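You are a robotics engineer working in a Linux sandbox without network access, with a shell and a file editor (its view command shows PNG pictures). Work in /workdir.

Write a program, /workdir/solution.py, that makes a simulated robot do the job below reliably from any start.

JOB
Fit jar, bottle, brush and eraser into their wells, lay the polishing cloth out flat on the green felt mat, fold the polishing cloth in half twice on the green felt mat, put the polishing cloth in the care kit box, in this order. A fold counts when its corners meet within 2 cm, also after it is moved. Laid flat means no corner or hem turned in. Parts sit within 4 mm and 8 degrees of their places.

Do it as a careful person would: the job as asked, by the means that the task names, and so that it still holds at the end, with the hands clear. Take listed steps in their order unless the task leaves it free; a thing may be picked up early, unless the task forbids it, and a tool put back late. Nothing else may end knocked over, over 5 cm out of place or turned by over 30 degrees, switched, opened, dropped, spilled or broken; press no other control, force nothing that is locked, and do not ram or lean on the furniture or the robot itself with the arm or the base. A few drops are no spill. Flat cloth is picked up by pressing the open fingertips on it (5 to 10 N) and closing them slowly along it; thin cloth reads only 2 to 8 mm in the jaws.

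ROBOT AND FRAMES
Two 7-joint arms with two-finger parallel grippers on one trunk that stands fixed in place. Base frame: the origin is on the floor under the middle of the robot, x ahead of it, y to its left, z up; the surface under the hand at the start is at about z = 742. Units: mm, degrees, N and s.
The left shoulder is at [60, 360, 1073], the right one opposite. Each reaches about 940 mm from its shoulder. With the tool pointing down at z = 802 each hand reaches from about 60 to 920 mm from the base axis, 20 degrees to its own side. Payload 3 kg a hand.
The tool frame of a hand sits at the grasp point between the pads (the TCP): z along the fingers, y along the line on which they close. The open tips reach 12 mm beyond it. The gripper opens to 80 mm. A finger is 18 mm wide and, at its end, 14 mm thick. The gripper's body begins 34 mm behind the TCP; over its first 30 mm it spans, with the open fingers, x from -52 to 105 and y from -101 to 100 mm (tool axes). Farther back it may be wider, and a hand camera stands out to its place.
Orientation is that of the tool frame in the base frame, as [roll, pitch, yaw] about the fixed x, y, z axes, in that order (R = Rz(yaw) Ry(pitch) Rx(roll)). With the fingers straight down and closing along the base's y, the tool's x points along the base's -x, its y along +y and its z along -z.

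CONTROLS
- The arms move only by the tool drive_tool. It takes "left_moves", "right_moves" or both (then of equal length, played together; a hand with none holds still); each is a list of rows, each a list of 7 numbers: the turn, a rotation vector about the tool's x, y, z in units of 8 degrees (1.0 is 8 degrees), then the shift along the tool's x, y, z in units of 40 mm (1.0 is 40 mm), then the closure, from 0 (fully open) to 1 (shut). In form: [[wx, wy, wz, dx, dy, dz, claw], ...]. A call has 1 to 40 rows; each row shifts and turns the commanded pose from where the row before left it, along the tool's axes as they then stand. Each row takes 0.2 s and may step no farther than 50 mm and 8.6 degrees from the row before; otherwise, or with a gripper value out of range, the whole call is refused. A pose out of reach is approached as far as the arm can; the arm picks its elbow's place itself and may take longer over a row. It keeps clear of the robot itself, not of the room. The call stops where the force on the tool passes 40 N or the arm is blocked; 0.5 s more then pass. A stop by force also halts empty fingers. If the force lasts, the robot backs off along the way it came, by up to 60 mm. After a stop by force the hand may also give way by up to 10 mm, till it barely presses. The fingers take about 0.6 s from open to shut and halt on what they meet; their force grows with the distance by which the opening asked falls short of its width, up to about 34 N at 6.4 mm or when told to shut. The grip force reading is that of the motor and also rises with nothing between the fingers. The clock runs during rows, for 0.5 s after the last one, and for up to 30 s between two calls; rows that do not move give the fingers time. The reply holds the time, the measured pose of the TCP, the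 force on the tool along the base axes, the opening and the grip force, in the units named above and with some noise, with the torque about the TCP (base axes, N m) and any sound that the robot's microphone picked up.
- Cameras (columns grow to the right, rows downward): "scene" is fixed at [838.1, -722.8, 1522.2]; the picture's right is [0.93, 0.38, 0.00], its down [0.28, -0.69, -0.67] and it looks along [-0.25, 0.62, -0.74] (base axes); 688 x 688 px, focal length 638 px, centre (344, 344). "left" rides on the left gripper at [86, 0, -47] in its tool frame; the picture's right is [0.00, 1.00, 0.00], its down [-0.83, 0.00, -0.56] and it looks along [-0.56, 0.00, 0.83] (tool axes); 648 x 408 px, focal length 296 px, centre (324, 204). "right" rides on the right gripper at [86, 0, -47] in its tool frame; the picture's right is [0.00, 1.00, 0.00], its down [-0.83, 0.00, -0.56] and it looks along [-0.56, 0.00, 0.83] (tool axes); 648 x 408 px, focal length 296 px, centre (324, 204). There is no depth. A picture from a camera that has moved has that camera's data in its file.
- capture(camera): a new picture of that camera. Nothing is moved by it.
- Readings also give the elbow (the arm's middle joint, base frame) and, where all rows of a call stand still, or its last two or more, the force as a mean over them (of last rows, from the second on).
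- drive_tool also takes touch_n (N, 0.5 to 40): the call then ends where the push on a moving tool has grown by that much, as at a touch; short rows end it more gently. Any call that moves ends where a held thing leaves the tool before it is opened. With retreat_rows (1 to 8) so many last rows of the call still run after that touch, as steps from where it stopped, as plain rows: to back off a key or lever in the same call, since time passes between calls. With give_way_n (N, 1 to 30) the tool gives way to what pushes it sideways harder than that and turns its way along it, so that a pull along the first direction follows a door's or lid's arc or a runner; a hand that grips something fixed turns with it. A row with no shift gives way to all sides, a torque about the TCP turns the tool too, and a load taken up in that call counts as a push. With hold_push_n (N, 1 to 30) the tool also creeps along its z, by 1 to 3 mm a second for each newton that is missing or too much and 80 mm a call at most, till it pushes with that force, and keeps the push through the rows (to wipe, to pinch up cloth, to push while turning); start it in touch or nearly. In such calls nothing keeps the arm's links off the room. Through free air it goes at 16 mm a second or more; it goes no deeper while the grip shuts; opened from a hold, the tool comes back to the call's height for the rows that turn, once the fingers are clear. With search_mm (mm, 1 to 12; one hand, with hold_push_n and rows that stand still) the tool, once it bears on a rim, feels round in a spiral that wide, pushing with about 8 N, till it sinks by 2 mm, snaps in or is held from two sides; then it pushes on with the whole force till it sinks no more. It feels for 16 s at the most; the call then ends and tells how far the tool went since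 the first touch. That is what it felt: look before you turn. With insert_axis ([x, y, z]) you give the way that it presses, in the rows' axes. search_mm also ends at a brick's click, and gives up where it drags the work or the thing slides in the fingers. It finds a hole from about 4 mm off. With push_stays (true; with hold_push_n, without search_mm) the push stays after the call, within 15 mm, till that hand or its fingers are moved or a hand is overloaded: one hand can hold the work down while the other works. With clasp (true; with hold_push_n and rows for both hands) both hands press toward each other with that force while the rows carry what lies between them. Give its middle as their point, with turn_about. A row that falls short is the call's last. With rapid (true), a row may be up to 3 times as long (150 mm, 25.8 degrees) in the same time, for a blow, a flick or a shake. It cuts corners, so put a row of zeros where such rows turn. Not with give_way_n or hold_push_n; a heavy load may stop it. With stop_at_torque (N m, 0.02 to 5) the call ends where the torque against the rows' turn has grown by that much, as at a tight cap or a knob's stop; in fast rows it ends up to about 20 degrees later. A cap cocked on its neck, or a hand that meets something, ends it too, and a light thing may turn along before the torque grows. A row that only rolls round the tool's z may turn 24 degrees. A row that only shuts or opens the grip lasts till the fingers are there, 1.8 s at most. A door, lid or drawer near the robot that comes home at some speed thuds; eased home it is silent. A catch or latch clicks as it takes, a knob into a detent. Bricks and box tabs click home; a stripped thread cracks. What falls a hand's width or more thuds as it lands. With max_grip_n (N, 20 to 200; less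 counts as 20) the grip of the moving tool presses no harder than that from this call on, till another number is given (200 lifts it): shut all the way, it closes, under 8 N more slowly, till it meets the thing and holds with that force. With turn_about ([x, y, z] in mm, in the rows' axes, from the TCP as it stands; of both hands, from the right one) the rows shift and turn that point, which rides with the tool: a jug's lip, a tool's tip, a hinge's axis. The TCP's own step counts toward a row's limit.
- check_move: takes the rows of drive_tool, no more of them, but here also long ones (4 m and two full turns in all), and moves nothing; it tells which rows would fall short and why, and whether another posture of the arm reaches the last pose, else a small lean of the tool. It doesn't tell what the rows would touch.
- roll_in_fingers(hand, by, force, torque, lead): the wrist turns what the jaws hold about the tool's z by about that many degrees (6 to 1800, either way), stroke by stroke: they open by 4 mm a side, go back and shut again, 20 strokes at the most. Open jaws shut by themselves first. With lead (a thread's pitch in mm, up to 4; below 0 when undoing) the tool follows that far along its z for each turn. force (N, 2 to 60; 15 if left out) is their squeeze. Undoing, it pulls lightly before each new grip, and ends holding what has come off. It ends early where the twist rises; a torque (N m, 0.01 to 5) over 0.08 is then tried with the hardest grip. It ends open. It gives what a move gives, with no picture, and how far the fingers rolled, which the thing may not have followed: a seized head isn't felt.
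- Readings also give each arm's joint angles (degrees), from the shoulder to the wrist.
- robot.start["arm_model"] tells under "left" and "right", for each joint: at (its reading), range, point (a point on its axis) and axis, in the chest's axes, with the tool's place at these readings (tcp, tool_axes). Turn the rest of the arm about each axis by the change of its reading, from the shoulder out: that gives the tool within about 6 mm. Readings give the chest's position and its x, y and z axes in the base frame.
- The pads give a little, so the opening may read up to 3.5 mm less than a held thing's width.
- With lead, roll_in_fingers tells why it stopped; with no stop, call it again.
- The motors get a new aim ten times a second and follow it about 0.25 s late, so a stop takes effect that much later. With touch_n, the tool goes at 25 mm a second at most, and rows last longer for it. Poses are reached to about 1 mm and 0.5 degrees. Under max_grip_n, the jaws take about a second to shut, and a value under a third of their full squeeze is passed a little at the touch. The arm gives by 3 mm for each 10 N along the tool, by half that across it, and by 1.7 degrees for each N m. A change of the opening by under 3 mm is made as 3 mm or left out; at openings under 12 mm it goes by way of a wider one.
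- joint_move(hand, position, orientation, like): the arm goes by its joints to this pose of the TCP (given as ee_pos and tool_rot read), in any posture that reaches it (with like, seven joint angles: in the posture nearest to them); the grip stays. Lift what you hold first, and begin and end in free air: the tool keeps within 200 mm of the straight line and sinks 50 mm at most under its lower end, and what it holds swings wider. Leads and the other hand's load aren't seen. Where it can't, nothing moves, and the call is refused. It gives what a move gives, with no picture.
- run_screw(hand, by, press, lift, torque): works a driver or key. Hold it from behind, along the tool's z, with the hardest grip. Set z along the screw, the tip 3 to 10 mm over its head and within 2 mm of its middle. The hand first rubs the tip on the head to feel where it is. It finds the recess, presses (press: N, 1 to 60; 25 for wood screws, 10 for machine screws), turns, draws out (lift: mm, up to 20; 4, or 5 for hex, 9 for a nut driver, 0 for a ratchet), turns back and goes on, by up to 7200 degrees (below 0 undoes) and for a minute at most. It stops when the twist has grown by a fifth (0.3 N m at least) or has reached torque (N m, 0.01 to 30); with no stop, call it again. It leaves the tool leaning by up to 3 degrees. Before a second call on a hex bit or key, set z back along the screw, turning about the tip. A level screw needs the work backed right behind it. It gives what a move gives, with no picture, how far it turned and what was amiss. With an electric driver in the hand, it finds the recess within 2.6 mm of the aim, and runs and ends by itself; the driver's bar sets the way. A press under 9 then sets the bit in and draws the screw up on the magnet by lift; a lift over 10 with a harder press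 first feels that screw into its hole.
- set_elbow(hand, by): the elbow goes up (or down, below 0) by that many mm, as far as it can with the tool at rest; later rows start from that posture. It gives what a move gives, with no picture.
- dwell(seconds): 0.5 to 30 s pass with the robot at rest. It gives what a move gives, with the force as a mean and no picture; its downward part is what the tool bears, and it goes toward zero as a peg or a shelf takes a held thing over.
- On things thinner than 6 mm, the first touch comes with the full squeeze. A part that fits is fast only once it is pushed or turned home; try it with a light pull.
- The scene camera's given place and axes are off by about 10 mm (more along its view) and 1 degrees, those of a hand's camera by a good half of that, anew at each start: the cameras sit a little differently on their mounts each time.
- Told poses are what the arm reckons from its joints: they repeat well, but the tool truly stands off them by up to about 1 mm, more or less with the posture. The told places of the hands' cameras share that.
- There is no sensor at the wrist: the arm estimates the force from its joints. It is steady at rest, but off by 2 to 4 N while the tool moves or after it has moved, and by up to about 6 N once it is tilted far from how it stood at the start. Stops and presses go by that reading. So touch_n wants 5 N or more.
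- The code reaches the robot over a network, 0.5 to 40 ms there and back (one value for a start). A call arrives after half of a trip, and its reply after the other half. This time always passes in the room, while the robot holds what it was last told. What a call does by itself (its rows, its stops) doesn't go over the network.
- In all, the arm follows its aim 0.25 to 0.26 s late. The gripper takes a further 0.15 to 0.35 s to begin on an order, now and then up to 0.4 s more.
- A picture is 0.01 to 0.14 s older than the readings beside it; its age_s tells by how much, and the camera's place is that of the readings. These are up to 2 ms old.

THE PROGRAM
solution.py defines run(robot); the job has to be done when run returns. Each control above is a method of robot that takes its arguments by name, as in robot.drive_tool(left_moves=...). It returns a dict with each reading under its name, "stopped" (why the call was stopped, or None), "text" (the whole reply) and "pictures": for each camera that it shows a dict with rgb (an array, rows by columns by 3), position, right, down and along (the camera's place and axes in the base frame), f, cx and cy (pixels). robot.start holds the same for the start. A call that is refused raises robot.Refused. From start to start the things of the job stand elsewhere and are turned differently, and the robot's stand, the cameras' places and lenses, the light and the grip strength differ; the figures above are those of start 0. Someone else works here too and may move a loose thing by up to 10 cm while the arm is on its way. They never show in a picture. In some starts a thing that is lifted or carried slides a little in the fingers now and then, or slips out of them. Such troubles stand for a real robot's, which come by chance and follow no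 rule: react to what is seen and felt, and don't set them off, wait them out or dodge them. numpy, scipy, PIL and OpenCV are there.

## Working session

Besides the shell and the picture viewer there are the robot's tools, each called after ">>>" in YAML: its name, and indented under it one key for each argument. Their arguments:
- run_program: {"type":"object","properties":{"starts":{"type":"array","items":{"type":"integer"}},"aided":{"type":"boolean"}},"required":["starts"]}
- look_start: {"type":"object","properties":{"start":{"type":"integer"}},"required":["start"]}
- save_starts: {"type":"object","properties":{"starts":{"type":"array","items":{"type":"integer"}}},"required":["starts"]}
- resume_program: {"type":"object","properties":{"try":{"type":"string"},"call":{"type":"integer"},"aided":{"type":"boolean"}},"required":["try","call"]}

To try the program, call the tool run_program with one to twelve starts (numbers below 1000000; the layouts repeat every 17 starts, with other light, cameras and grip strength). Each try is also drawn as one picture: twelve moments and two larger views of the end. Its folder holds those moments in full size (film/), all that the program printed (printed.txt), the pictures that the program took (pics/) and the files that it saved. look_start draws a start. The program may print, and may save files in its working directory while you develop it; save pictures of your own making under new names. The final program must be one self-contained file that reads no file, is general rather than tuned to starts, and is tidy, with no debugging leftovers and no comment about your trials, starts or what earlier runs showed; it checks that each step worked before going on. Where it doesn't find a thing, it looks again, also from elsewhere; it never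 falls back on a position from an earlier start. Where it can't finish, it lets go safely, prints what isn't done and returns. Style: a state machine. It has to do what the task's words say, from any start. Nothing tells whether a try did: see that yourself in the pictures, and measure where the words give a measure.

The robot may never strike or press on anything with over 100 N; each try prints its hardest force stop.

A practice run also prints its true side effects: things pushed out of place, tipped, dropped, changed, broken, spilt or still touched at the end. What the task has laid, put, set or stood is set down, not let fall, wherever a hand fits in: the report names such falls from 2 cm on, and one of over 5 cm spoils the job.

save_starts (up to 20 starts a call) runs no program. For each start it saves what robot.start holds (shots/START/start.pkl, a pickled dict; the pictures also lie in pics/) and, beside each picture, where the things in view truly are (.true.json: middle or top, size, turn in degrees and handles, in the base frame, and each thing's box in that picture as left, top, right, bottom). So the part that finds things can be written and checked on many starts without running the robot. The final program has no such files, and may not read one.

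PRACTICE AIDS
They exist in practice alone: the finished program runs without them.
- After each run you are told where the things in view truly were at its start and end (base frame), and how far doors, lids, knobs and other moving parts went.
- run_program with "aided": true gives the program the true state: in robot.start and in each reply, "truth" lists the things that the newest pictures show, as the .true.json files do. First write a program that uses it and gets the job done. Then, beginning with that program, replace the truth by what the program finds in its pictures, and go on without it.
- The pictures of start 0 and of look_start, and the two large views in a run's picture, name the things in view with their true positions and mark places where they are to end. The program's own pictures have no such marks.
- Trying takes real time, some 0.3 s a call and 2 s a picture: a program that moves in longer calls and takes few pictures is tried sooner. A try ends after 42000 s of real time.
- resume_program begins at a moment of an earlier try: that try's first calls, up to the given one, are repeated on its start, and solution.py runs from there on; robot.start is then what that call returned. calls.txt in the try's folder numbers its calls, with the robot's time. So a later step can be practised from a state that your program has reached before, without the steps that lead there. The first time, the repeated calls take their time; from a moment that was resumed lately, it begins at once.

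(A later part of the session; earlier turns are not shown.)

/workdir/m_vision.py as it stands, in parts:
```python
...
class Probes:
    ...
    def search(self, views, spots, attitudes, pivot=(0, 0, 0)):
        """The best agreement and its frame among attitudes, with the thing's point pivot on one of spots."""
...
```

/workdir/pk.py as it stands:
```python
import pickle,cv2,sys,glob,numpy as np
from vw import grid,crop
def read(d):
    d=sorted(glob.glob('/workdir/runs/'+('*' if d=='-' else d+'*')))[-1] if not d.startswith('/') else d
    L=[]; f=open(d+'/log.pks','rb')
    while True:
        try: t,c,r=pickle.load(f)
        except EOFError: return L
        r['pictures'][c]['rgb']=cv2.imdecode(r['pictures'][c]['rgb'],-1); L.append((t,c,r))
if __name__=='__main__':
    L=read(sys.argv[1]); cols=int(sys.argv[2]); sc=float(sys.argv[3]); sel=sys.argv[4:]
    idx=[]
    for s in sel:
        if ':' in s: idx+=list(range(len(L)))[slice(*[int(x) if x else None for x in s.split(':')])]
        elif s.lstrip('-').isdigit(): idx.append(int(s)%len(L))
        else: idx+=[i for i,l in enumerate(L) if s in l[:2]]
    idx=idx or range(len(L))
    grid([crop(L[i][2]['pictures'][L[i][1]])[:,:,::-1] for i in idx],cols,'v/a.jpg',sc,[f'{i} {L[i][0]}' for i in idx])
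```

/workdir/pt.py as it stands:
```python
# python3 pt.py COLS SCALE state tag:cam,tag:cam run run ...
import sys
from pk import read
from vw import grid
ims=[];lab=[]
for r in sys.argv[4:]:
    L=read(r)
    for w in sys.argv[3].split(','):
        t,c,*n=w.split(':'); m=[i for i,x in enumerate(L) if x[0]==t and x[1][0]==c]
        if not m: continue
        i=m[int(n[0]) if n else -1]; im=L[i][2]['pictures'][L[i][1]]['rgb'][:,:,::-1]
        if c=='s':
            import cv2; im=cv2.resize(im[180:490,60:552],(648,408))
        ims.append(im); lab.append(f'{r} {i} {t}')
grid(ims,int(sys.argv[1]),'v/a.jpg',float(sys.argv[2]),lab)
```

```bash
cd /workdir && for r in 094 095 096; do python3 fs.py $r 2>&1 | cut -c1-100 | grep -vE "^\s+!" | awk '/^[0-9]/{print; next} /strip|lift|after|take_|check/{print}' ; done | head -150
```

```text
173  top 845 right force 8
   strip   c0 649,267 | 9,-299,2 9,-294,3 6,8,1  
   Dlift   c0 651,264 | 5,-248,35 4,-248,41 6,8,1  o [6.5, 6.1
   after   c0 646,297 | 0,2,12 1,7,4 4,8,2 M12 
   take_   c0 646,297 | 0,2,12 1,7,4 4,8,2 M12 
   check   c0 545,-240 | 26,16,13 0,-12,9 -5,-11,7 M41 
174  top 862 right force 10
   strip   c0 653,267 | 4,-300,2 7,-292,3 2,11,2  
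   Dlift   c0 652,263 | -32,-295,1 5,-252,52 2,11,1  o [15.1, 3.5
   after   c0 650,286 | -118,-78,7 7,5,6 1,11,2 M150 
   take_   c0 650,286 | -118,-78,7 7,5,6 1,11,2 M150 
   check   c0 531,-311 | 110,-94,13 3,-3,9 -2,-8,7 M144 
175  top 845 right force 10
   strip   c0 651,269 | 6,-301,2 7,-299,3 8,6,3  
   Dlift   c0 650,268 | 5,-250,34 8,-251,40 7,6,3  o [7.0, 3.5
   after   c0 650,290 | 0,0,9 10,8,4 6,6,3 M13 
   take_   c0 650,290 | 0,0,9 10,8,4 6,6,3 M13 
   check   c0 540,-211 | 16,-2,13 6,-2,8 4,-4,7 M18 
176  top 862 right force 8
   strip   c0 651,270 | 7,-301,2 9,-298,3 5,5,2  
   Dlift   c0 650,268 | -1,-250,35 7,-252,39 5,5,2  o [5.1, 3.5
   after   c0 644,281 | 4,3,13 13,12,4 6,4,3 M17 
   take_   c0 644,281 | 4,3,13 13,12,4 6,4,3 M17 
   check   c0 541,-313 | 2,-2,16 -7,-1,8 2,-7,7 M12 
177  top 845 right force 8
   strip   c0 653,265 | 4,-300,2 6,-293,3 1,10,1  
   Dlift   c0 654,262 | 1,-247,35 3,-247,41 3,9,1  o [6.2, 13.9
   after   c0 655,284 | 1,8,14 3,13,4 2,9,2 M15 
   take_   c0 655,284 | 1,8,14 3,13,4 2,9,2 M15 
   check   c0 535,-303 | -1,-6,15 -6,-6,8 -2,-6,7 M11 
178
179  top 845 right force 10
   strip   c0 653,269 | 4,-299,2 6,-297,3 3,5,2  
   Dlift   c0 656,265 | 0,-246,34 1,-247,39 3,5,2  o [6.1, 2.6
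   after   c0 657,286 | -1,1,11 2,8,4 3,5,3 M10 
   take_   c0 657,286 | -1,1,11 2,8,4 3,5,3 M10 
   check   c0 530,-357 | 8,-7,14 0,-7,8 0,-5,7 M13 
180  top 862 right force 8
   strip   c0 657,267 | -5,-301,3 5,-293,3 -3,10,2  
   Dlift   c0 654,263 | -31,-298,1 -2,-246,55 -2,10,1  o [2.6, 3.8
   after   c0 652,285 | -125,-110,20 1,15,2 -3,10,1 M178 
   take_   c0 652,285 | -125,-110,20 1,15,2 -3,10,1 M178 
   check   c0 529,-273 | 28,4,11 3,-3,7 3,-8,7 M28 
181  top 845 right force 8
   strip   c0 651,266 | 7,-299,2 9,-294,3 6,9,2  
   Dlift   c0 653,262 | -16,-299,1 3,-252,62 6,9,1  o [14.6, 3.2
   after   c0 654,290 | -117,-106,12 7,7,3 6,9,2 M168 
   take_   c0 654,290 | -117,-106,12 7,7,3 6,9,2 M168 
   check   c0 534,-212 | 132,-94,30 0,-9,8 -2,-8,7 M163 
182  top 862 right force 10
   strip   c0 653,267 | 4,-299,2 6,-293,3 1,10,2  
   Dlift   c0 649,264 | -12,-262,30 5,-247,69 2,9,1  o [2.7, 3.4
   after   c0 649,285 | 0,35,17 10,40,1 1,7,2 M41 
   take_   c0 649,285 | 0,35,17 10,40,1 1,7,2 M41 
   check   c0 560,-289 | -31,-7,21 -39,-2,5 -2,-9,6 M39 
183  top 845 right force 10
   strip   c0 701,267 | 8,-299,3 10,-295,3 3,8,2  
   Dlift   c0 701,264 | 2,-248,34 -1,-248,41 4,7,1  o [6.1, 3.5
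   after   c0 701,282 | -6,16,10 6,26,1 5,6,2 M26 
   take_   c0 701,282 | -6,16,10 6,26,1 5,6,2 M26 
   check   c0 603,-246 | -11,-10,14 -22,-6,5 2,-6,7 M24 
184  top 862 right force 8
   strip   c0 655,268 | 2,-300,2 5,-295,3 -1,7,3  
   Dlift   c0 658,265 | -6,-247,35 -2,-248,41 -1,7,2  o [5.8, 3.4
   after   c0 657,281 | -7,30,5 2,36,1 -1,5,2 M36 
   take_   c0 657,281 | -7,30,5 2,36,1 -1,5,2 M36 
   check   c0 568,-336 | -31,-15,7 -35,-8,5 -3,-8,7 M35 
185
186  psi 5 inset 40
   strip   c0 669,254 | 1,-302,2 2,-303,4 4,5,3  
   Dlift   c0 670,249 | -12,-253,36 0,-253,43 6,4,3  o [3.2
   after   c0 671,264 | 7,-29,17 5,11,4 5,5,3 M42 
   take_   c0 671,264 | 7,-29,17 5,11,4 5,5,3 M42 
   check   c0 538,-326 | 48,8,21 0,16,5 3,0,7 M51 
187  psi 9 inset 40
   strip   c0 668,259 | -5,-304,1 -2,-304,3 4,3,4  
   Dlift   c0 669,256 | -19,-253,37 -7,-256,42 4,3,5  o [3.7
   after   c0 668,274 | 4,-36,19 5,3,4 5,4,3 M43 
   take_   c0 668,274 | 4,-36,19 5,3,4 5,4,3 M43 
   check   c0 538,-227 | 58,1,23 9,6,9 3,0,7 M60 
188  psi 5 inset 65
   strip   c0 664,253 | -4,-302,2 12,-297,3 -2,8,2  
   Dlift   c0 664,249 | -11,-262,41 6,-260,51 0,7,3  o [4.3
   after   c0 664,288 | -9,6,14 -1,12,4 -1,8,2 M16 
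   take_   c0 664,288 | -9,6,14 -1,12,4 -1,8,2 M16 
   check   c0 542,-218 | 17,-10,14 -2,-6,9 -3,-5,7 M21 
189
190
191  psi 9 inset 90
   strip   c0 667,260 | 4,-305,1 5,-308,3 7,-1,4  
   Dlift   c0 666,254 | -8,-302,1 -24,-297,36 7,-1,4  o [2.5
   after   c0 666,272 | 20,-183,1 -2,2,4 7,-1,1 M186 
192  psi 5 inset 40
   strip   c0 663,256 | 2,-302,2 10,-300,3 4,5,2  
   Dlift   c0 666,250 | -2,-252,35 5,-251,40 4,6,2  o [6.0
   after   c0 665,287 | -7,-8,25 4,12,4 5,4,3 M31 
   take_   c0 665,287 | -7,-8,25 4,12,4 5,4,3 M31 
193
194  psi 5 inset 65
   strip   c0 666,259 | 4,-306,2 5,-306,4 12,-1,4  
   Dlift   c0 668,257 | -11,-265,48 -3,-279,49 11,1,4  o [2.8
   after   c0 670,310 | 7,-30,6 12,1,4 10,2,3 M32 
   take_   c0 670,310 | 7,-30,6 12,1,4 10,2,3 M32 
   check   c0 532,-318 | 50,8,9 9,10,7 5,3,6 M50 
195  psi 9 inset 65
   strip   c0 711,263 | 4,-307,2 7,-310,4 17,-6,3  
   Dlift   c0 712,262 | -2,-297,5 -15,-291,41 17,-6,3  o [2.5
   after   c0 713,279 | 32,-236,1 5,-1,4 18,-5,1  
196  psi 5 inset 90
   strip   c0 668,249 | 2,-303,2 7,-302,3 2,4,3  
   Dlift   c0 668,251 | -4,-277,45 -5,-286,54 2,4,3  o [3.1
   after   c0 665,278 | 9,-19,6 -2,13,3 3,4,2 M33 
   take_   c0 665,278 | 9,-19,6 -2,13,3 3,4,2 M33 
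   check   c0 536,-369 | 44,14,9 -5,-1,8 2,-3,7 M51 
197  inset 72 lean 45  inset 72 lean 45  inset 72 lean 45
   strip   c0 665,253 | 4,-303,2 5,-299,2 7,7,2  
   Dlift   c0 669,248 | 2,-288,2 7,-271,3 14,-12,2  o [2.3
   strip   c0 670,250 | 1,-296,2 5,-288,3 14,-11,3  
   Dlift   c0 679,230 | 1,-254,2 8,-234,3 13,-20,2  o [2.8
   strip   c0 681,245 | -1,-284,2 8,-267,3 14,-16,3  
   Dlift   c0 680,232 | -2,-255,2 8,-229,3 12,-18,3  o [3.2
   after   c0 676,124 | -6,-2,1 -2,-27,1 9,-18,6 M27 
   Slift   c0 673,135 | -6,-2,1 -2,-28,1 -14,-28,7 M31 o [3.0
   take_   c0 673,135 | -6,-2,1 -2,-28,1 -14,-28,7 M31 
   check   c0 671,-226 | 2,0,5 9,-21,5 -8,-38,10 M39 
198  inset 52 lean 0
   strip   c0 665,251 | 6,-302,2 8,-295,3 2,10,1  
   Dlift   c0 681,229 | 3,-257,3 16,-234,1 4,3,3  o [3.1
   after   c0 723,82 | -16,2,2 -29,-28,1 -26,15,5 M43 
   Slift   c0 724,88 | -16,2,1 -29,-35,1 -28,14,4 M49 o [10.9
   take_   c0 724,88 | -16,2,1 -29,-35,1 -28,14,4 M49 
   check   c0 674,-171 | -1,0,5 23,-32,5 -20,-15,10 M46 
199  inset 72 lean 0  inset 72 lean 0  inset 72 lean 0  inset 72 lean 0  inset 72 lean 0
   strip   c0 678,252 | -16,-301,2 -13,-295,3 3,10,1  
   Dlift   c0 681,253 | -16,-293,2 -5,-273,2 4,-11,2  o [2.1
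   strip   c0 681,256 | -16,-301,2 -10,-291,2 7,-2,3  
   Dlift   c0 682,254 | -15,-292,2 -7,-274,3 7,-12,3  o [2.4
   strip   c0 683,257 | -16,-299,2 -11,-290,3 10,-11,3  
   Dlift   c0 684,243 | -12,-266,2 -7,-257,3 9,-17,2  o [14.0
   strip   c0 686,251 | -14,-283,2 -10,-275,3 8,-15,4  
   Dlift   c0 688,240 | -12,-259,2 -8,-252,3 8,-16,3  o [14.7
   strip   c0 688,241 | -13,-272,2 -8,-265,3 8,-15,4  
   Dlift   c0 691,231 | -12,-250,2 -9,-236,3 6,-18,2  o [3.1
   after   c0 682,103 | -5,-4,1 2,-35,1 4,-19,6 M35 
   Slift   c0 678,110 | -5,-4,1 4,-35,1 3,-19,6 M35 o [12.9
   take_   c0 678,110 | -5,-4,1 4,-35,1 3,-19,6 M35 
   check   c0 653,-271 | 4,0,24 20,-17,5 9,-22,13 M34 
200  inset 52 lean 24  inset 52 lean 24
   strip   c0 717,253 | 2,-302,3 6,-296,3 3,11,1  
   Dlift   c0 725,244 | 5,-281,3 12,-265,3 9,-6,3  o [2.2
```

```bash
cd /workdir && python3 pt.py 4 0.75 Dlift:l,hang:l,hang:r,over:l 099_start224 099_start228 099_start230 099_start222
```

```text
(no output)
```

View /workdir/v/a.jpg

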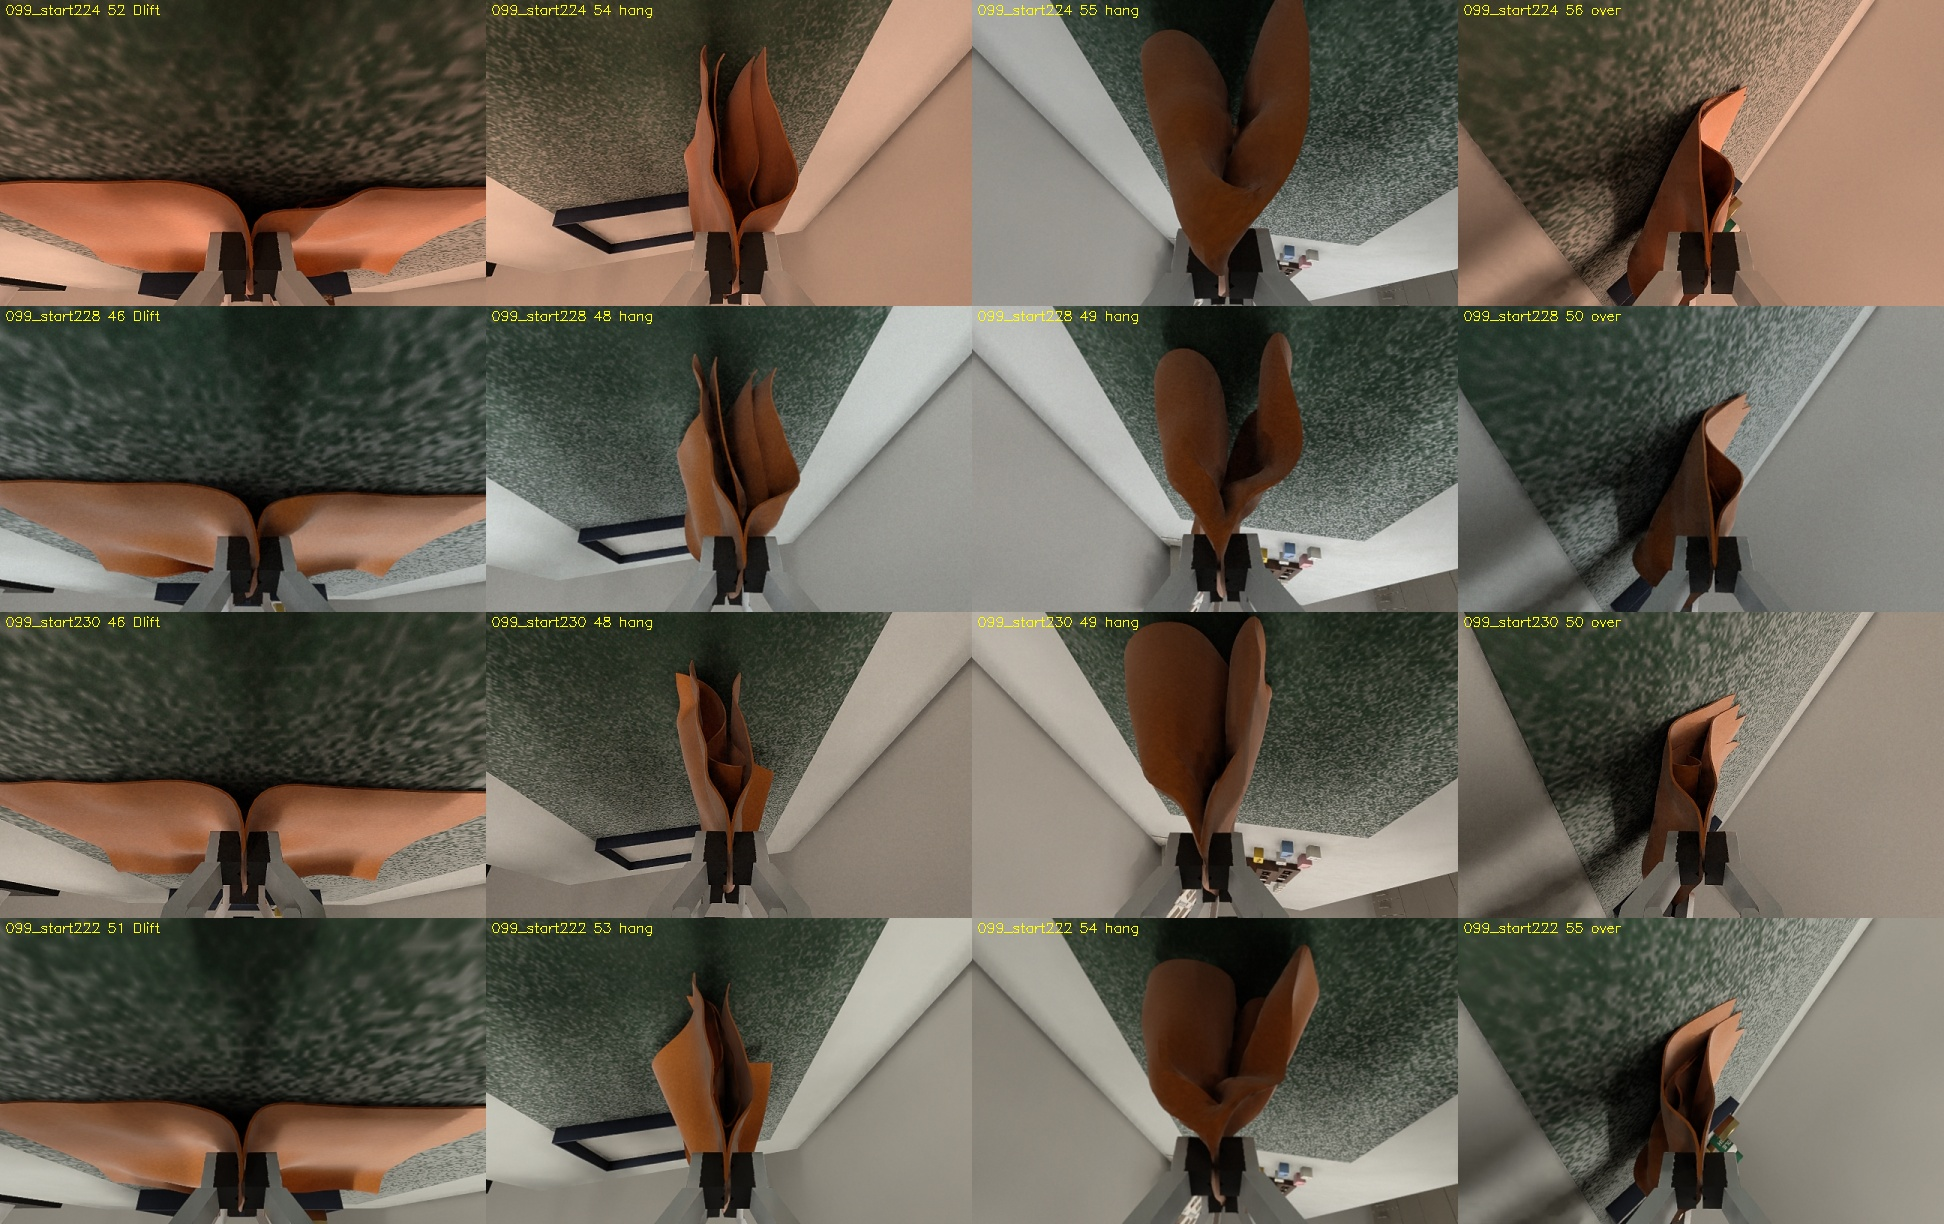

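```bash
cd /workdir && cat > ov.py <<'EOF'
import sys,glob,re,numpy as np
for r in sys.argv[1:]:
  print('RUN',r)
  for d in sorted(glob.glob('/workdir/runs/'+r+'*'),key=lambda d:int(d.split('start')[-1])):
    try: T=open(d+'/trace.txt').read().split('\n')
    except: continue
    v=[l[l.find('VARIANT')+8:] for l in open(d+'/printed.txt').read().split('\n') if 'VARIANT' in l][:1]
    st='';cur=None;out=[];on=False
    M=lambda: int(max(np.linalg.norm(a-b) for a in cur for b in cur))
    for l in T:
        if l.startswith('=='):
            new=l.split()[1]
            if new=='fold_twice': on=True; out.append('F')
            elif on and new in('take_packet','stow_packet','check_parts') : out.append('%s%d'%(new[0],M()))
            st=new
        m=re.match(r'\s+truth polishing cloth (\[\[.*\]\])(.*)',l)
        if m: cur=np.array(eval(m[1]))
        if on and l.startswith('   @ Dlift'): out.append(re.search(r' o (\[.*?\])',l)[1].replace(' ',''))
        if on and l.startswith('   @ after'): out.append('A%d'%M())
    if on: print('  ',d.split('start')[-1],(v[0][4:34] if v else ''),' '.join(out)[-90:],'end',M())
EOF
python3 ov.py 081 082 083 084 085 086 087 088 089 090 091 092 093 094 | cut -c1-130; ls -la x*.py old_cloth*
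```

```text
RUN 081
   121 h 25 pin 0 hang 0 F end 20
   122 h 33 pin 0 hang 0 F end 53
   123 h 17 pin 1 hang 0 F end 66
   124 h 25 pin 1 hang 0 F F end 22
   125 h 33 pin 1 hang 0 F F F F F F F end 54
   126 h 17 pin 0 hang -15 F end 67
   127 h 25 pin 0 hang -15 F F end 64
   128 h 33 pin 0 hang -15 F end 30
   129 h 17 pin 1 hang -15 F end 41
   130 h 25 pin 1 hang -15 F end 24
   131 h 33 pin 1 hang -15 F end 53
   132 h 17 pin 0 hang 0 F end 65
RUN 082
RUN 083
RUN 084
RUN 085
RUN 086
RUN 087
   126  F A10 end 10
RUN 088
   137  F A70 t81 s81 c29 end 29
   138  F A37 t39 s39 c44 end 44
   139  F A162 t163 s163 c164 end 164
   140  F A91 t89 s89 c97 end 97
   141  F A20 t18 s18 c13 end 13
   142  F A150 t145 t128 s128 end 140
   143  F A79 t81 s81 c101 end 101
   144  F A23 t46 s46 c39 end 39
   145  F A91 t92 s92 c105 end 105
   146  F A87 t55 s55 c45 end 45
   147  F A304 F A183 t177 s177 c159 end 159
   148  F A177 t183 s183 c102 end 102
RUN 089
RUN 090
RUN 091
RUN 092
   149  F [4.1] A170 end 170
   150  F [3.5] A40 end 40
   151  F A275 end 275
   152  F [4.8] A106 end 106
   153  F [4.2] A38 end 38
   154  F [4.2] A40 end 40
   155  F A17 end 17
   156  F [4.2] A142 end 142
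   158  F [4.0] A31 end 31
   159  F A42 end 42
   160  F A25 end 25
RUN 093
   162 tilt 0 right depth 35 F [2.5,2.5] A197 end 197
   163 tilt 20 right depth 35 F [15.0,2.9] A14 end 14
   164 tilt 0 right depth 47 F [7.9,13.7] A15 end 15
   165 tilt 20 right depth 47 F [3.6,5.4] A22 end 22
   166 tilt 0 right depth 35 F [3.0,2.2] A169 end 169
   168 tilt 0 right depth 47 F [5.8,3.2] A80 end 80
   169 tilt 20 right depth 47 F [6.5,3.5] A9 end 9
   170 tilt 0 right depth 35 F [3.2,2.6] A44 end 44
   171 tilt 20 right depth 35 F [5.3,3.4] end 26
   172 tilt 0 right depth 47 F [5.8,3.9] A15 end 15
RUN 094
   173 top 845 right force 8 F [6.5,6.1] A12 t12 s12 c41 end 41
   174 top 862 right force 10 F [15.1,3.5] A150 t150 s150 c144 end 144
   175 top 845 right force 10 F [7.0,3.5] A13 t13 s13 c18 end 18
   176 top 862 right force 8 F [5.1,3.5] A17 t17 s17 c12 end 12
   177 top 845 right force 8 F [6.2,13.9] A15 t15 s15 c11 end 11
   179 top 845 right force 10 F [6.1,2.6] A10 t10 s10 c13 end 13
   180 top 862 right force 8 F [2.6,3.8] A178 t178 s178 c28 end 28
   181 top 845 right force 8 F [14.6,3.2] A168 t168 s168 c163 end 163
   182 top 862 right force 10 F [2.7,3.4] A41 t41 s41 c39 end 39
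   183 top 845 right force 10 F [6.1,3.5] A26 t26 s26 c24 end 24
   184 top 862 right force 8 F [5.8,3.4] A36 t36 s36 c35 end 35
-rw-r--r-- 1 agent agent 11009 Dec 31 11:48 old_cloth1.txt
-rw-r--r-- 1 agent agent 14660 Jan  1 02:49 old_cloth2.txt
-rw-r--r-- 1 agent agent 17414 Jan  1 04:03 old_cloth3.txt
-rw-r--r-- 1 agent agent 15758 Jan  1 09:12 old_cloth4.txt
-rw-r--r-- 1 agent agent 12317 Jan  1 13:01 old_cloth5.txt
-rw-r--r-- 1 agent agent 15230 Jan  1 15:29 old_cloth6.txt
-rw-r--r-- 1 agent agent 18337 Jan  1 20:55 old_cloth7.txt
-rw-r--r-- 1 agent agent  2976 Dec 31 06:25 x1.py
-rw-r--r-- 1 agent agent  2889 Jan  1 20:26 x10.py
-rw-r--r-- 1 agent agent  1275 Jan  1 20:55 x11.py
-rw-r--r-- 1 agent agent  2709 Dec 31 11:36 x2.py
-rw-r--r-- 1 agent agent  3328 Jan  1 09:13 x3.py
-rw-r--r-- 1 agent agent   434 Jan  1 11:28 x4.py
-rw-r--r-- 1 agent agent  1730 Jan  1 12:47 x5.py
-rw-r--r-- 1 agent agent  2449 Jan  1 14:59 x6.py
-rw-r--r-- 1 agent agent   466 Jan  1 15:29 x7.py
-rw-r--r-- 1 agent agent  4783 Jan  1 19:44 x8.py
-rw-r--r-- 1 agent agent  4136 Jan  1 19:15 x9.py
```

```bash
cd /workdir && S=runs/094_start173/solution.py; sed -n '/^HALF = /,/^class ClothWork/p' $S; sed -n '/def place_strip/,/def take_packet/p' $S; sed -n '/^import os/,$p' $S; grep -n "def scoop" -A22 $S | head -60
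```

```text
HALF = CLOTH_SIDE / 2
SLIDE_N = 6
PINCH_N = 8
CLOTH_GRIP_N = 20
PINCH_GAP = 57
SCOOP_GAP = 45
SCOOP_DEPTH = 36
GATHERED_GAP = 22
MM_PER_N = 0.55
AHEAD, LEFT, BACK, RIGHT = 0.0, 90.0, 180.0, -90.0
SIDE = {"left": 1, "right": -1}
PRESSING_HAND = np.vstack([HAND_BODY, finger_points(FULL_OPENING)])
CLOTH_STEPS = ("lay the cloth flat", "fold it once", "fold it a second time", "put it in the box")
DRAW_Z = 808.0
DRAW_PATH = ((-115, 180), (-110, 103), (-70, 31), (-10, -17), (55, -47))
TRAIL = 115.0

# The ways of both hands through a fold: how far toward the robot, how high, and how far the fingers lean back.
LIFTING = ((0, 800, 0), (0, 830, 0), (-50, 900, 0))
LAYING = ((-20, 880, 0), (40, 830, 0), (100, 785, 0), (130, 763, 0))
TURNING_OVER = ((15, 795, 0), (60, 830, 12), (115, 845, 28), (170, 835, 42), (205, 820, 50), (228, 811, 50))


def touching(pose):
    """The pose at the height where the fingertips just meet flat cloth."""
    return at_height(pose, MAT_Z + TIP_LENGTH + 2.5 + pose[4] / 10)


def facing_hands(points, yaw, pitch=0.0, lean=0.0):
    """Poses of both hands over a left and a right point, with the fingers closing along yaw."""
    return {hand: vec(*point, MAT_Z + 45, yaw - 90 * SIDE[hand], pitch, SIDE[hand] * lean) for hand, point in zip(HANDS, points)}


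def drawn_apart(poses):
    return {hand: at_height(pose, TRAVEL_Z) - vec(*50 * heading(pose[3]), 0, 0, 0, 0) for hand, pose in poses.items()}


class ClothWork(PartStates):
    def place_strip(self):
        """Turns the once folded cloth a quarter, so that its open side faces left."""
        cloth = self.see_cloth()
        if not cloth.folded(1):
            return self.study_cloth
        self.steps_done = 2
        yaw = cloth.yaw + 90 * (cloth.extent(AHEAD) > cloth.extent(LEFT))
        ahead, aside = cloth.centre - self.strip_home
        if -20 < ahead < 6 and abs(aside) < 10 and abs(yaw - 90) < 5:
            return self.fold_twice
        self.slide_cloth(vec(*cloth.centre, yaw), vec(*self.strip_home, 90))
        return self.place_strip

    def fold_twice(self):
        """Takes up both layers of the far end, turns it over and lets it sink onto the near end."""
        cloth = self.cloth
        near_left, _, _, far_left = cloth.corners(cloth.yaw)
        inward, far, near = unit(near_left - far_left), cloth.edge(cloth.yaw)[0], cloth.edge(cloth.yaw + BACK)[0]
        start = far_left + inward * ((far - far_left) @ inward + SCOOP_DEPTH - SCOOP_GAP / 2)
        yaw = bearing(-inward)
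        poses = facing_hands([start + inset * heading(yaw + RIGHT) for inset in (20, 124)], yaw, 20, -3)
        if not self.bring_both(poses, SCOOP_GAP):
            return self.place_strip
        shut = self.scoop(poses, inward)
        rows = np.array(TURNING_OVER) * (((near - far) @ inward - 72) / TURNING_OVER[-1][0], 1, 1)
        self.carry_cloth(shut, inward, rows[:1], step=18)
        if not self.holding_cloth(HANDS):
            self.carry_cloth(shut, inward, [(-15, 775, 0)], step=15)
            self.release_cloth(poses, -20 * inward)
            return self.place_strip
        self.carry_cloth(shut, inward, rows[1:], step=18)
        self.release_cloth(poses, 40 * inward)
        self.cloth.centre, self.packet_turn = cloth.centre + 70 * inward, 90.0
        return self.place_packet

    def place_packet(self):
        """Slides the twice folded cloth to where the way into the box begins, with its closed corner near right."""
        cloth, start = self.see_cloth(MAT_Z + 6), self.tray((-5, 320, 0))[:2]
        if cloth.folded(1):
            return self.place_strip
        if not cloth.folded(2):
            raise GiveUp("the second fold is not neat")
        self.steps_done = 3
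        self.packet_turn += wrap(cloth.yaw - self.packet_turn, 90)
        if np.all(np.abs(cloth.centre - start) < (12, 30)) and abs(self.packet_turn) < 10:
            return self.take_packet
        self.packet_turn += self.slide_cloth(vec(*cloth.centre, self.packet_turn), vec(*start, 0))
        return self.place_packet

    def take_packet(self):
def place_strip(self):
    cloth=self.see_cloth()
    if not cloth.folded(1): return self.study_cloth
    self.steps_done=2
    goal=vec(self.home[0]-80,120)
    if np.all(np.abs(cloth.centre-goal)<(10,12)) and abs(cloth.yaw)<4: return self.fold_twice
    self.slide_cloth(vec(*cloth.centre,cloth.yaw),vec(*goal,0))
    return self.place_strip
ClothStates.place_strip=place_strip

import os
START=int((os.getcwd().split('start')[-1].split('/')[0] or 0) if 'start' in os.getcwd() else 0)
_apart=drawn_apart
def drawn_apart(poses):
    if poses['left'][3]>-135: return _apart(poses)
    return {'left':at_height(poses['left'],TRAVEL_Z)+vec(0,0,0,0,0,0),'right':at_height(poses['right'],TRAVEL_Z)+vec(-80,0,0,0,0,0)}
def sweep(self,poses,inward,first,last,rise=0):
    gaps=np.linspace(first,last,1+round(abs(last-first)/7))[1:]
    self.arms.play({h:[p+vec(*inward*(g-first)/2,rise*(g-first)/2,0,0,0) for g in gaps] for h,p in poses.items()},dict.fromkeys(poses,gaps))
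def fold_twice(self):
    arms=self.arms; cloth=self.cloth
    top=(862,845)[START%2]; rforce=(8,10)[START//2%2]
    print('VARIANT',START,'top',top,'right force',rforce)
    yaw=cloth.yaw; inward=heading(yaw+LEFT); out=heading(yaw)
    side=cloth.edge(yaw,-100,60)[0]; gap=57
    poses={}
    for h,inset,depth,pitch,aside in (('left',15,47,11,35),('right',131,47,20,-35)):
        end=cloth.edge(yaw+RIGHT,aside,50)[0]
        poses[h]=vec(*side-inset*out+inward*((end-side)@inward+depth-gap/2),MAT_Z+45,yaw-90-90*SIDE[h],pitch,SIDE[h]*-3.5)
    SPY.say('   @@ reach',[round(reach_margin(h,touching(poses[h]))) for h in HANDS])
    if not self.bring_both(poses,gap): return self.place_strip
    arms.move({h:[raised(touching(p),3)] for h,p in poses.items()},step=15,rest=0)
    pressed={h:raised(touching(poses[h]),-MM_PER_N*f) for h,f in (('left',13),('right',rforce))}
    arms.move({h:[p] for h,p in pressed.items()},step=3)
    self.work_fingers(pressed,16,inward/2); self.show('Dgath','left','right')
    shut={h:touching(p)+vec(*inward*(gap-12)/2,0,0,0,0) for h,p in poses.items()}
    arms.move({h:[p] for h,p in shut.items()},step=4)
    self.shut_on_cloth(HANDS)
    self.carry_cloth(shut,inward,[(10,792,0)],step=18); self.show('Dlift','left','right')
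    other=cloth.edge(yaw+LEFT)[0]; z=766
    ways={h:(other-shut[h][:2])@inward-43 for h in HANDS}
    arms.move({h:[vec(*shut[h][:2]+inward*way,zz,*shut[h][3:5],0) for way,zz in
                  [(45,top-28),(90,top),(ways[h]-85,top-8),(ways[h]-40,top-42),(ways[h]-10,z+16),(ways[h],z)]] for h in HANDS},step=18)
    self.show('over','left','right')
    sweep(self,{h:arms.aim[h].copy() for h in HANDS},inward,8,50)
    self.show('open','left')
    arms.move({h:[raised(arms.aim[h],40)] for h in HANDS},step=15,rest=0)
    self.show('risen','left','right')
    pat={h:vec(*shut[h][:2]+inward*((other-shut[h][:2])@inward-68),MAT_Z+60,*shut[h][3:5],0) for h in HANDS}
    arms.move({h:[p] for h,p in pat.items()},step=25,gaps=dict.fromkeys(HANDS,6))
    low={h:raised(touching(p),3.5-MM_PER_N*4) for h,p in pat.items()}
    arms.move({h:[raised(p,10)] for h,p in low.items()},step=15,rest=0)
    arms.move({h:[p] for h,p in low.items()},step=4)
    sweep(self,low,inward,6,70)
    arms.move({h:[raised(arms.aim[h],45)] for h in HANDS},step=15,rest=0)
    self.show('after','left','right')
    arms.move({h:[p] for h,p in drawn_apart({h:arms.aim[h] for h in HANDS}).items()},rest=0)
    self.cloth.centre=cloth.centre+70*inward
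    return self.place_packet
ClothStates.fold_twice=fold_twice
def place_packet(self):
    cloth=self.see_cloth(MAT_Z+6)
    if not cloth.folded(2): raise GiveUp('the second fold is not neat')
    self.steps_done=3
    return self.take_packet
ClothStates.place_packet=place_packet
import os
START=int((os.getcwd().split('start')[-1].split('/')[0] or 0) if 'start' in os.getcwd() else 0)
_apart=drawn_apart
def drawn_apart(poses):
    if poses['left'][3]>-135: return _apart(poses)
    return {'left':at_height(poses['left'],TRAVEL_Z)+vec(0,0,0,0,0,0),'right':at_height(poses['right'],TRAVEL_Z)+vec(-80,0,0,0,0,0)}
def sweep(self,poses,inward,first,last,rise=0):
    gaps=np.linspace(first,last,1+round(abs(last-first)/7))[1:]
    self.arms.play({h:[p+vec(*inward*(g-first)/2,rise*(g-first)/2,0,0,0) for g in gaps] for h,p in poses.items()},dict.fromkeys(poses,gaps))
def fold_twice(self):
    arms=self.arms; cloth=self.cloth
    top=(862,845)[START%2]; rforce=(8,10)[START//2%2]
    print('VARIANT',START,'top',top,'right force',rforce)
    yaw=cloth.yaw; inward=heading(yaw+LEFT); out=heading(yaw)
    side=cloth.edge(yaw,-100,60)[0]; gap=57
    poses={}
    for h,inset,depth,pitch,aside in (('left',15,47,11,35),('right',131,47,20,-35)):
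        end=cloth.edge(yaw+RIGHT,aside,50)[0]
        poses[h]=vec(*side-inset*out+inward*((end-side)@inward+depth-gap/2),MAT_Z+45,yaw-90-90*SIDE[h],pitch,SIDE[h]*-3.5)
    SPY.say('   @@ reach',[round(reach_margin(h,touching(poses[h]))) for h in HANDS])
    if not self.bring_both(poses,gap): return self.place_strip
    arms.move({h:[raised(touching(p),3)] for h,p in poses.items()},step=15,rest=0)
    pressed={h:raised(touching(poses[h]),-MM_PER_N*f) for h,f in (('left',13),('right',rforce))}
    arms.move({h:[p] for h,p in pressed.items()},step=3)
    self.work_fingers(pressed,16,inward/2); self.show('Dgath','left','right')
    shut={h:touching(p)+vec(*inward*(gap-12)/2,0,0,0,0) for h,p in poses.items()}
    arms.move({h:[p] for h,p in shut.items()},step=4)
    self.shut_on_cloth(HANDS)
    self.carry_cloth(shut,inward,[(10,792,0)],step=18); self.show('Dlift','left','right')
    other=cloth.edge(yaw+LEFT)[0]; z=766
    ways={h:(other-shut[h][:2])@inward-43 for h in HANDS}
    arms.move({h:[vec(*shut[h][:2]+inward*way,zz,*shut[h][3:5],0) for way,zz in
                  [(45,top-28),(90,top),(ways[h]-85,top-8),(ways[h]-40,top-42),(ways[h]-10,z+16),(ways[h],z)]] for h in HANDS},step=18)
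    self.show('over','left','right')
    sweep(self,{h:arms.aim[h].copy() for h in HANDS},inward,8,50)
    self.show('open','left')
    arms.move({h:[raised(arms.aim[h],40)] for h in HANDS},step=15,rest=0)
    self.show('risen','left','right')
    pat={h:vec(*shut[h][:2]+inward*((other-shut[h][:2])@inward-68),MAT_Z+60,*shut[h][3:5],0) for h in HANDS}
    arms.move({h:[p] for h,p in pat.items()},step=25,gaps=dict.fromkeys(HANDS,6))
    low={h:raised(touching(p),3.5-MM_PER_N*4) for h,p in pat.items()}
    arms.move({h:[raised(p,10)] for h,p in low.items()},step=15,rest=0)
    arms.move({h:[p] for h,p in low.items()},step=4)
    sweep(self,low,inward,6,70)
    arms.move({h:[raised(arms.aim[h],45)] for h in HANDS},step=15,rest=0)
    self.show('after','left','right')
    arms.move({h:[p] for h,p in drawn_apart({h:arms.aim[h] for h in HANDS}).items()},rest=0)
    self.cloth.centre=cloth.centre+70*inward
    return self.place_packet
ClothStates.fold_twice=fold_twice
def place_packet(self):
    cloth=self.see_cloth(MAT_Z+6)
    if not cloth.folded(2): raise GiveUp('the second fold is not neat')
    self.steps_done=3
    return self.take_packet
ClothStates.place_packet=place_packet
1492:    def scoop(self, poses, inward):
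1493-        """One finger of each hand holds the cloth down while the other sweeps its hem up. Returns the poses then."""
1494-        self.work_fingers(self.bear_down(poses, PINCH_N), 16, inward / 2)
1495-        shut = {hand: touching(pose) + vec(*inward * (SCOOP_GAP - 12) / 2, 0, 0, 0, 0) for hand, pose in poses.items()}
1496-        self.arms.move({hand: [pose] for hand, pose in shut.items()}, step=4)
1497-        self.shut_on_cloth(poses)
1498-        return shut
1499-
1500-    def shut_on_cloth(self, hands, force=CLOTH_GRIP_N):
1501-        for _ in range(4):
1502-            stopped = self.arms.set_gap(dict.fromkeys(hands, 0), max_grip_n=force)
1503-            if not stopped and all(self.arms.opening(hand) < 10 for hand in hands):
1504-                break
1505-
1506-    def holding_cloth(self, hands):
1507-        """Whether each of the hands has two layers or more between its fingers."""
1508-        return all(1.6 < self.arms.opening(hand) < 10 for hand in hands)
1509-
1510-    def bring_both(self, poses, gap):
1511-        """Brings both hands to their poses over the cloth, if it still lies where it did. Returns whether it does."""
1512-        self.arms.travel(drawn_apart(poses), dict.fromkeys(HANDS, gap))
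1513-        stayed = all(self.cloth_stayed(hand, 13) for hand in HANDS)
1514-        if stayed:
```

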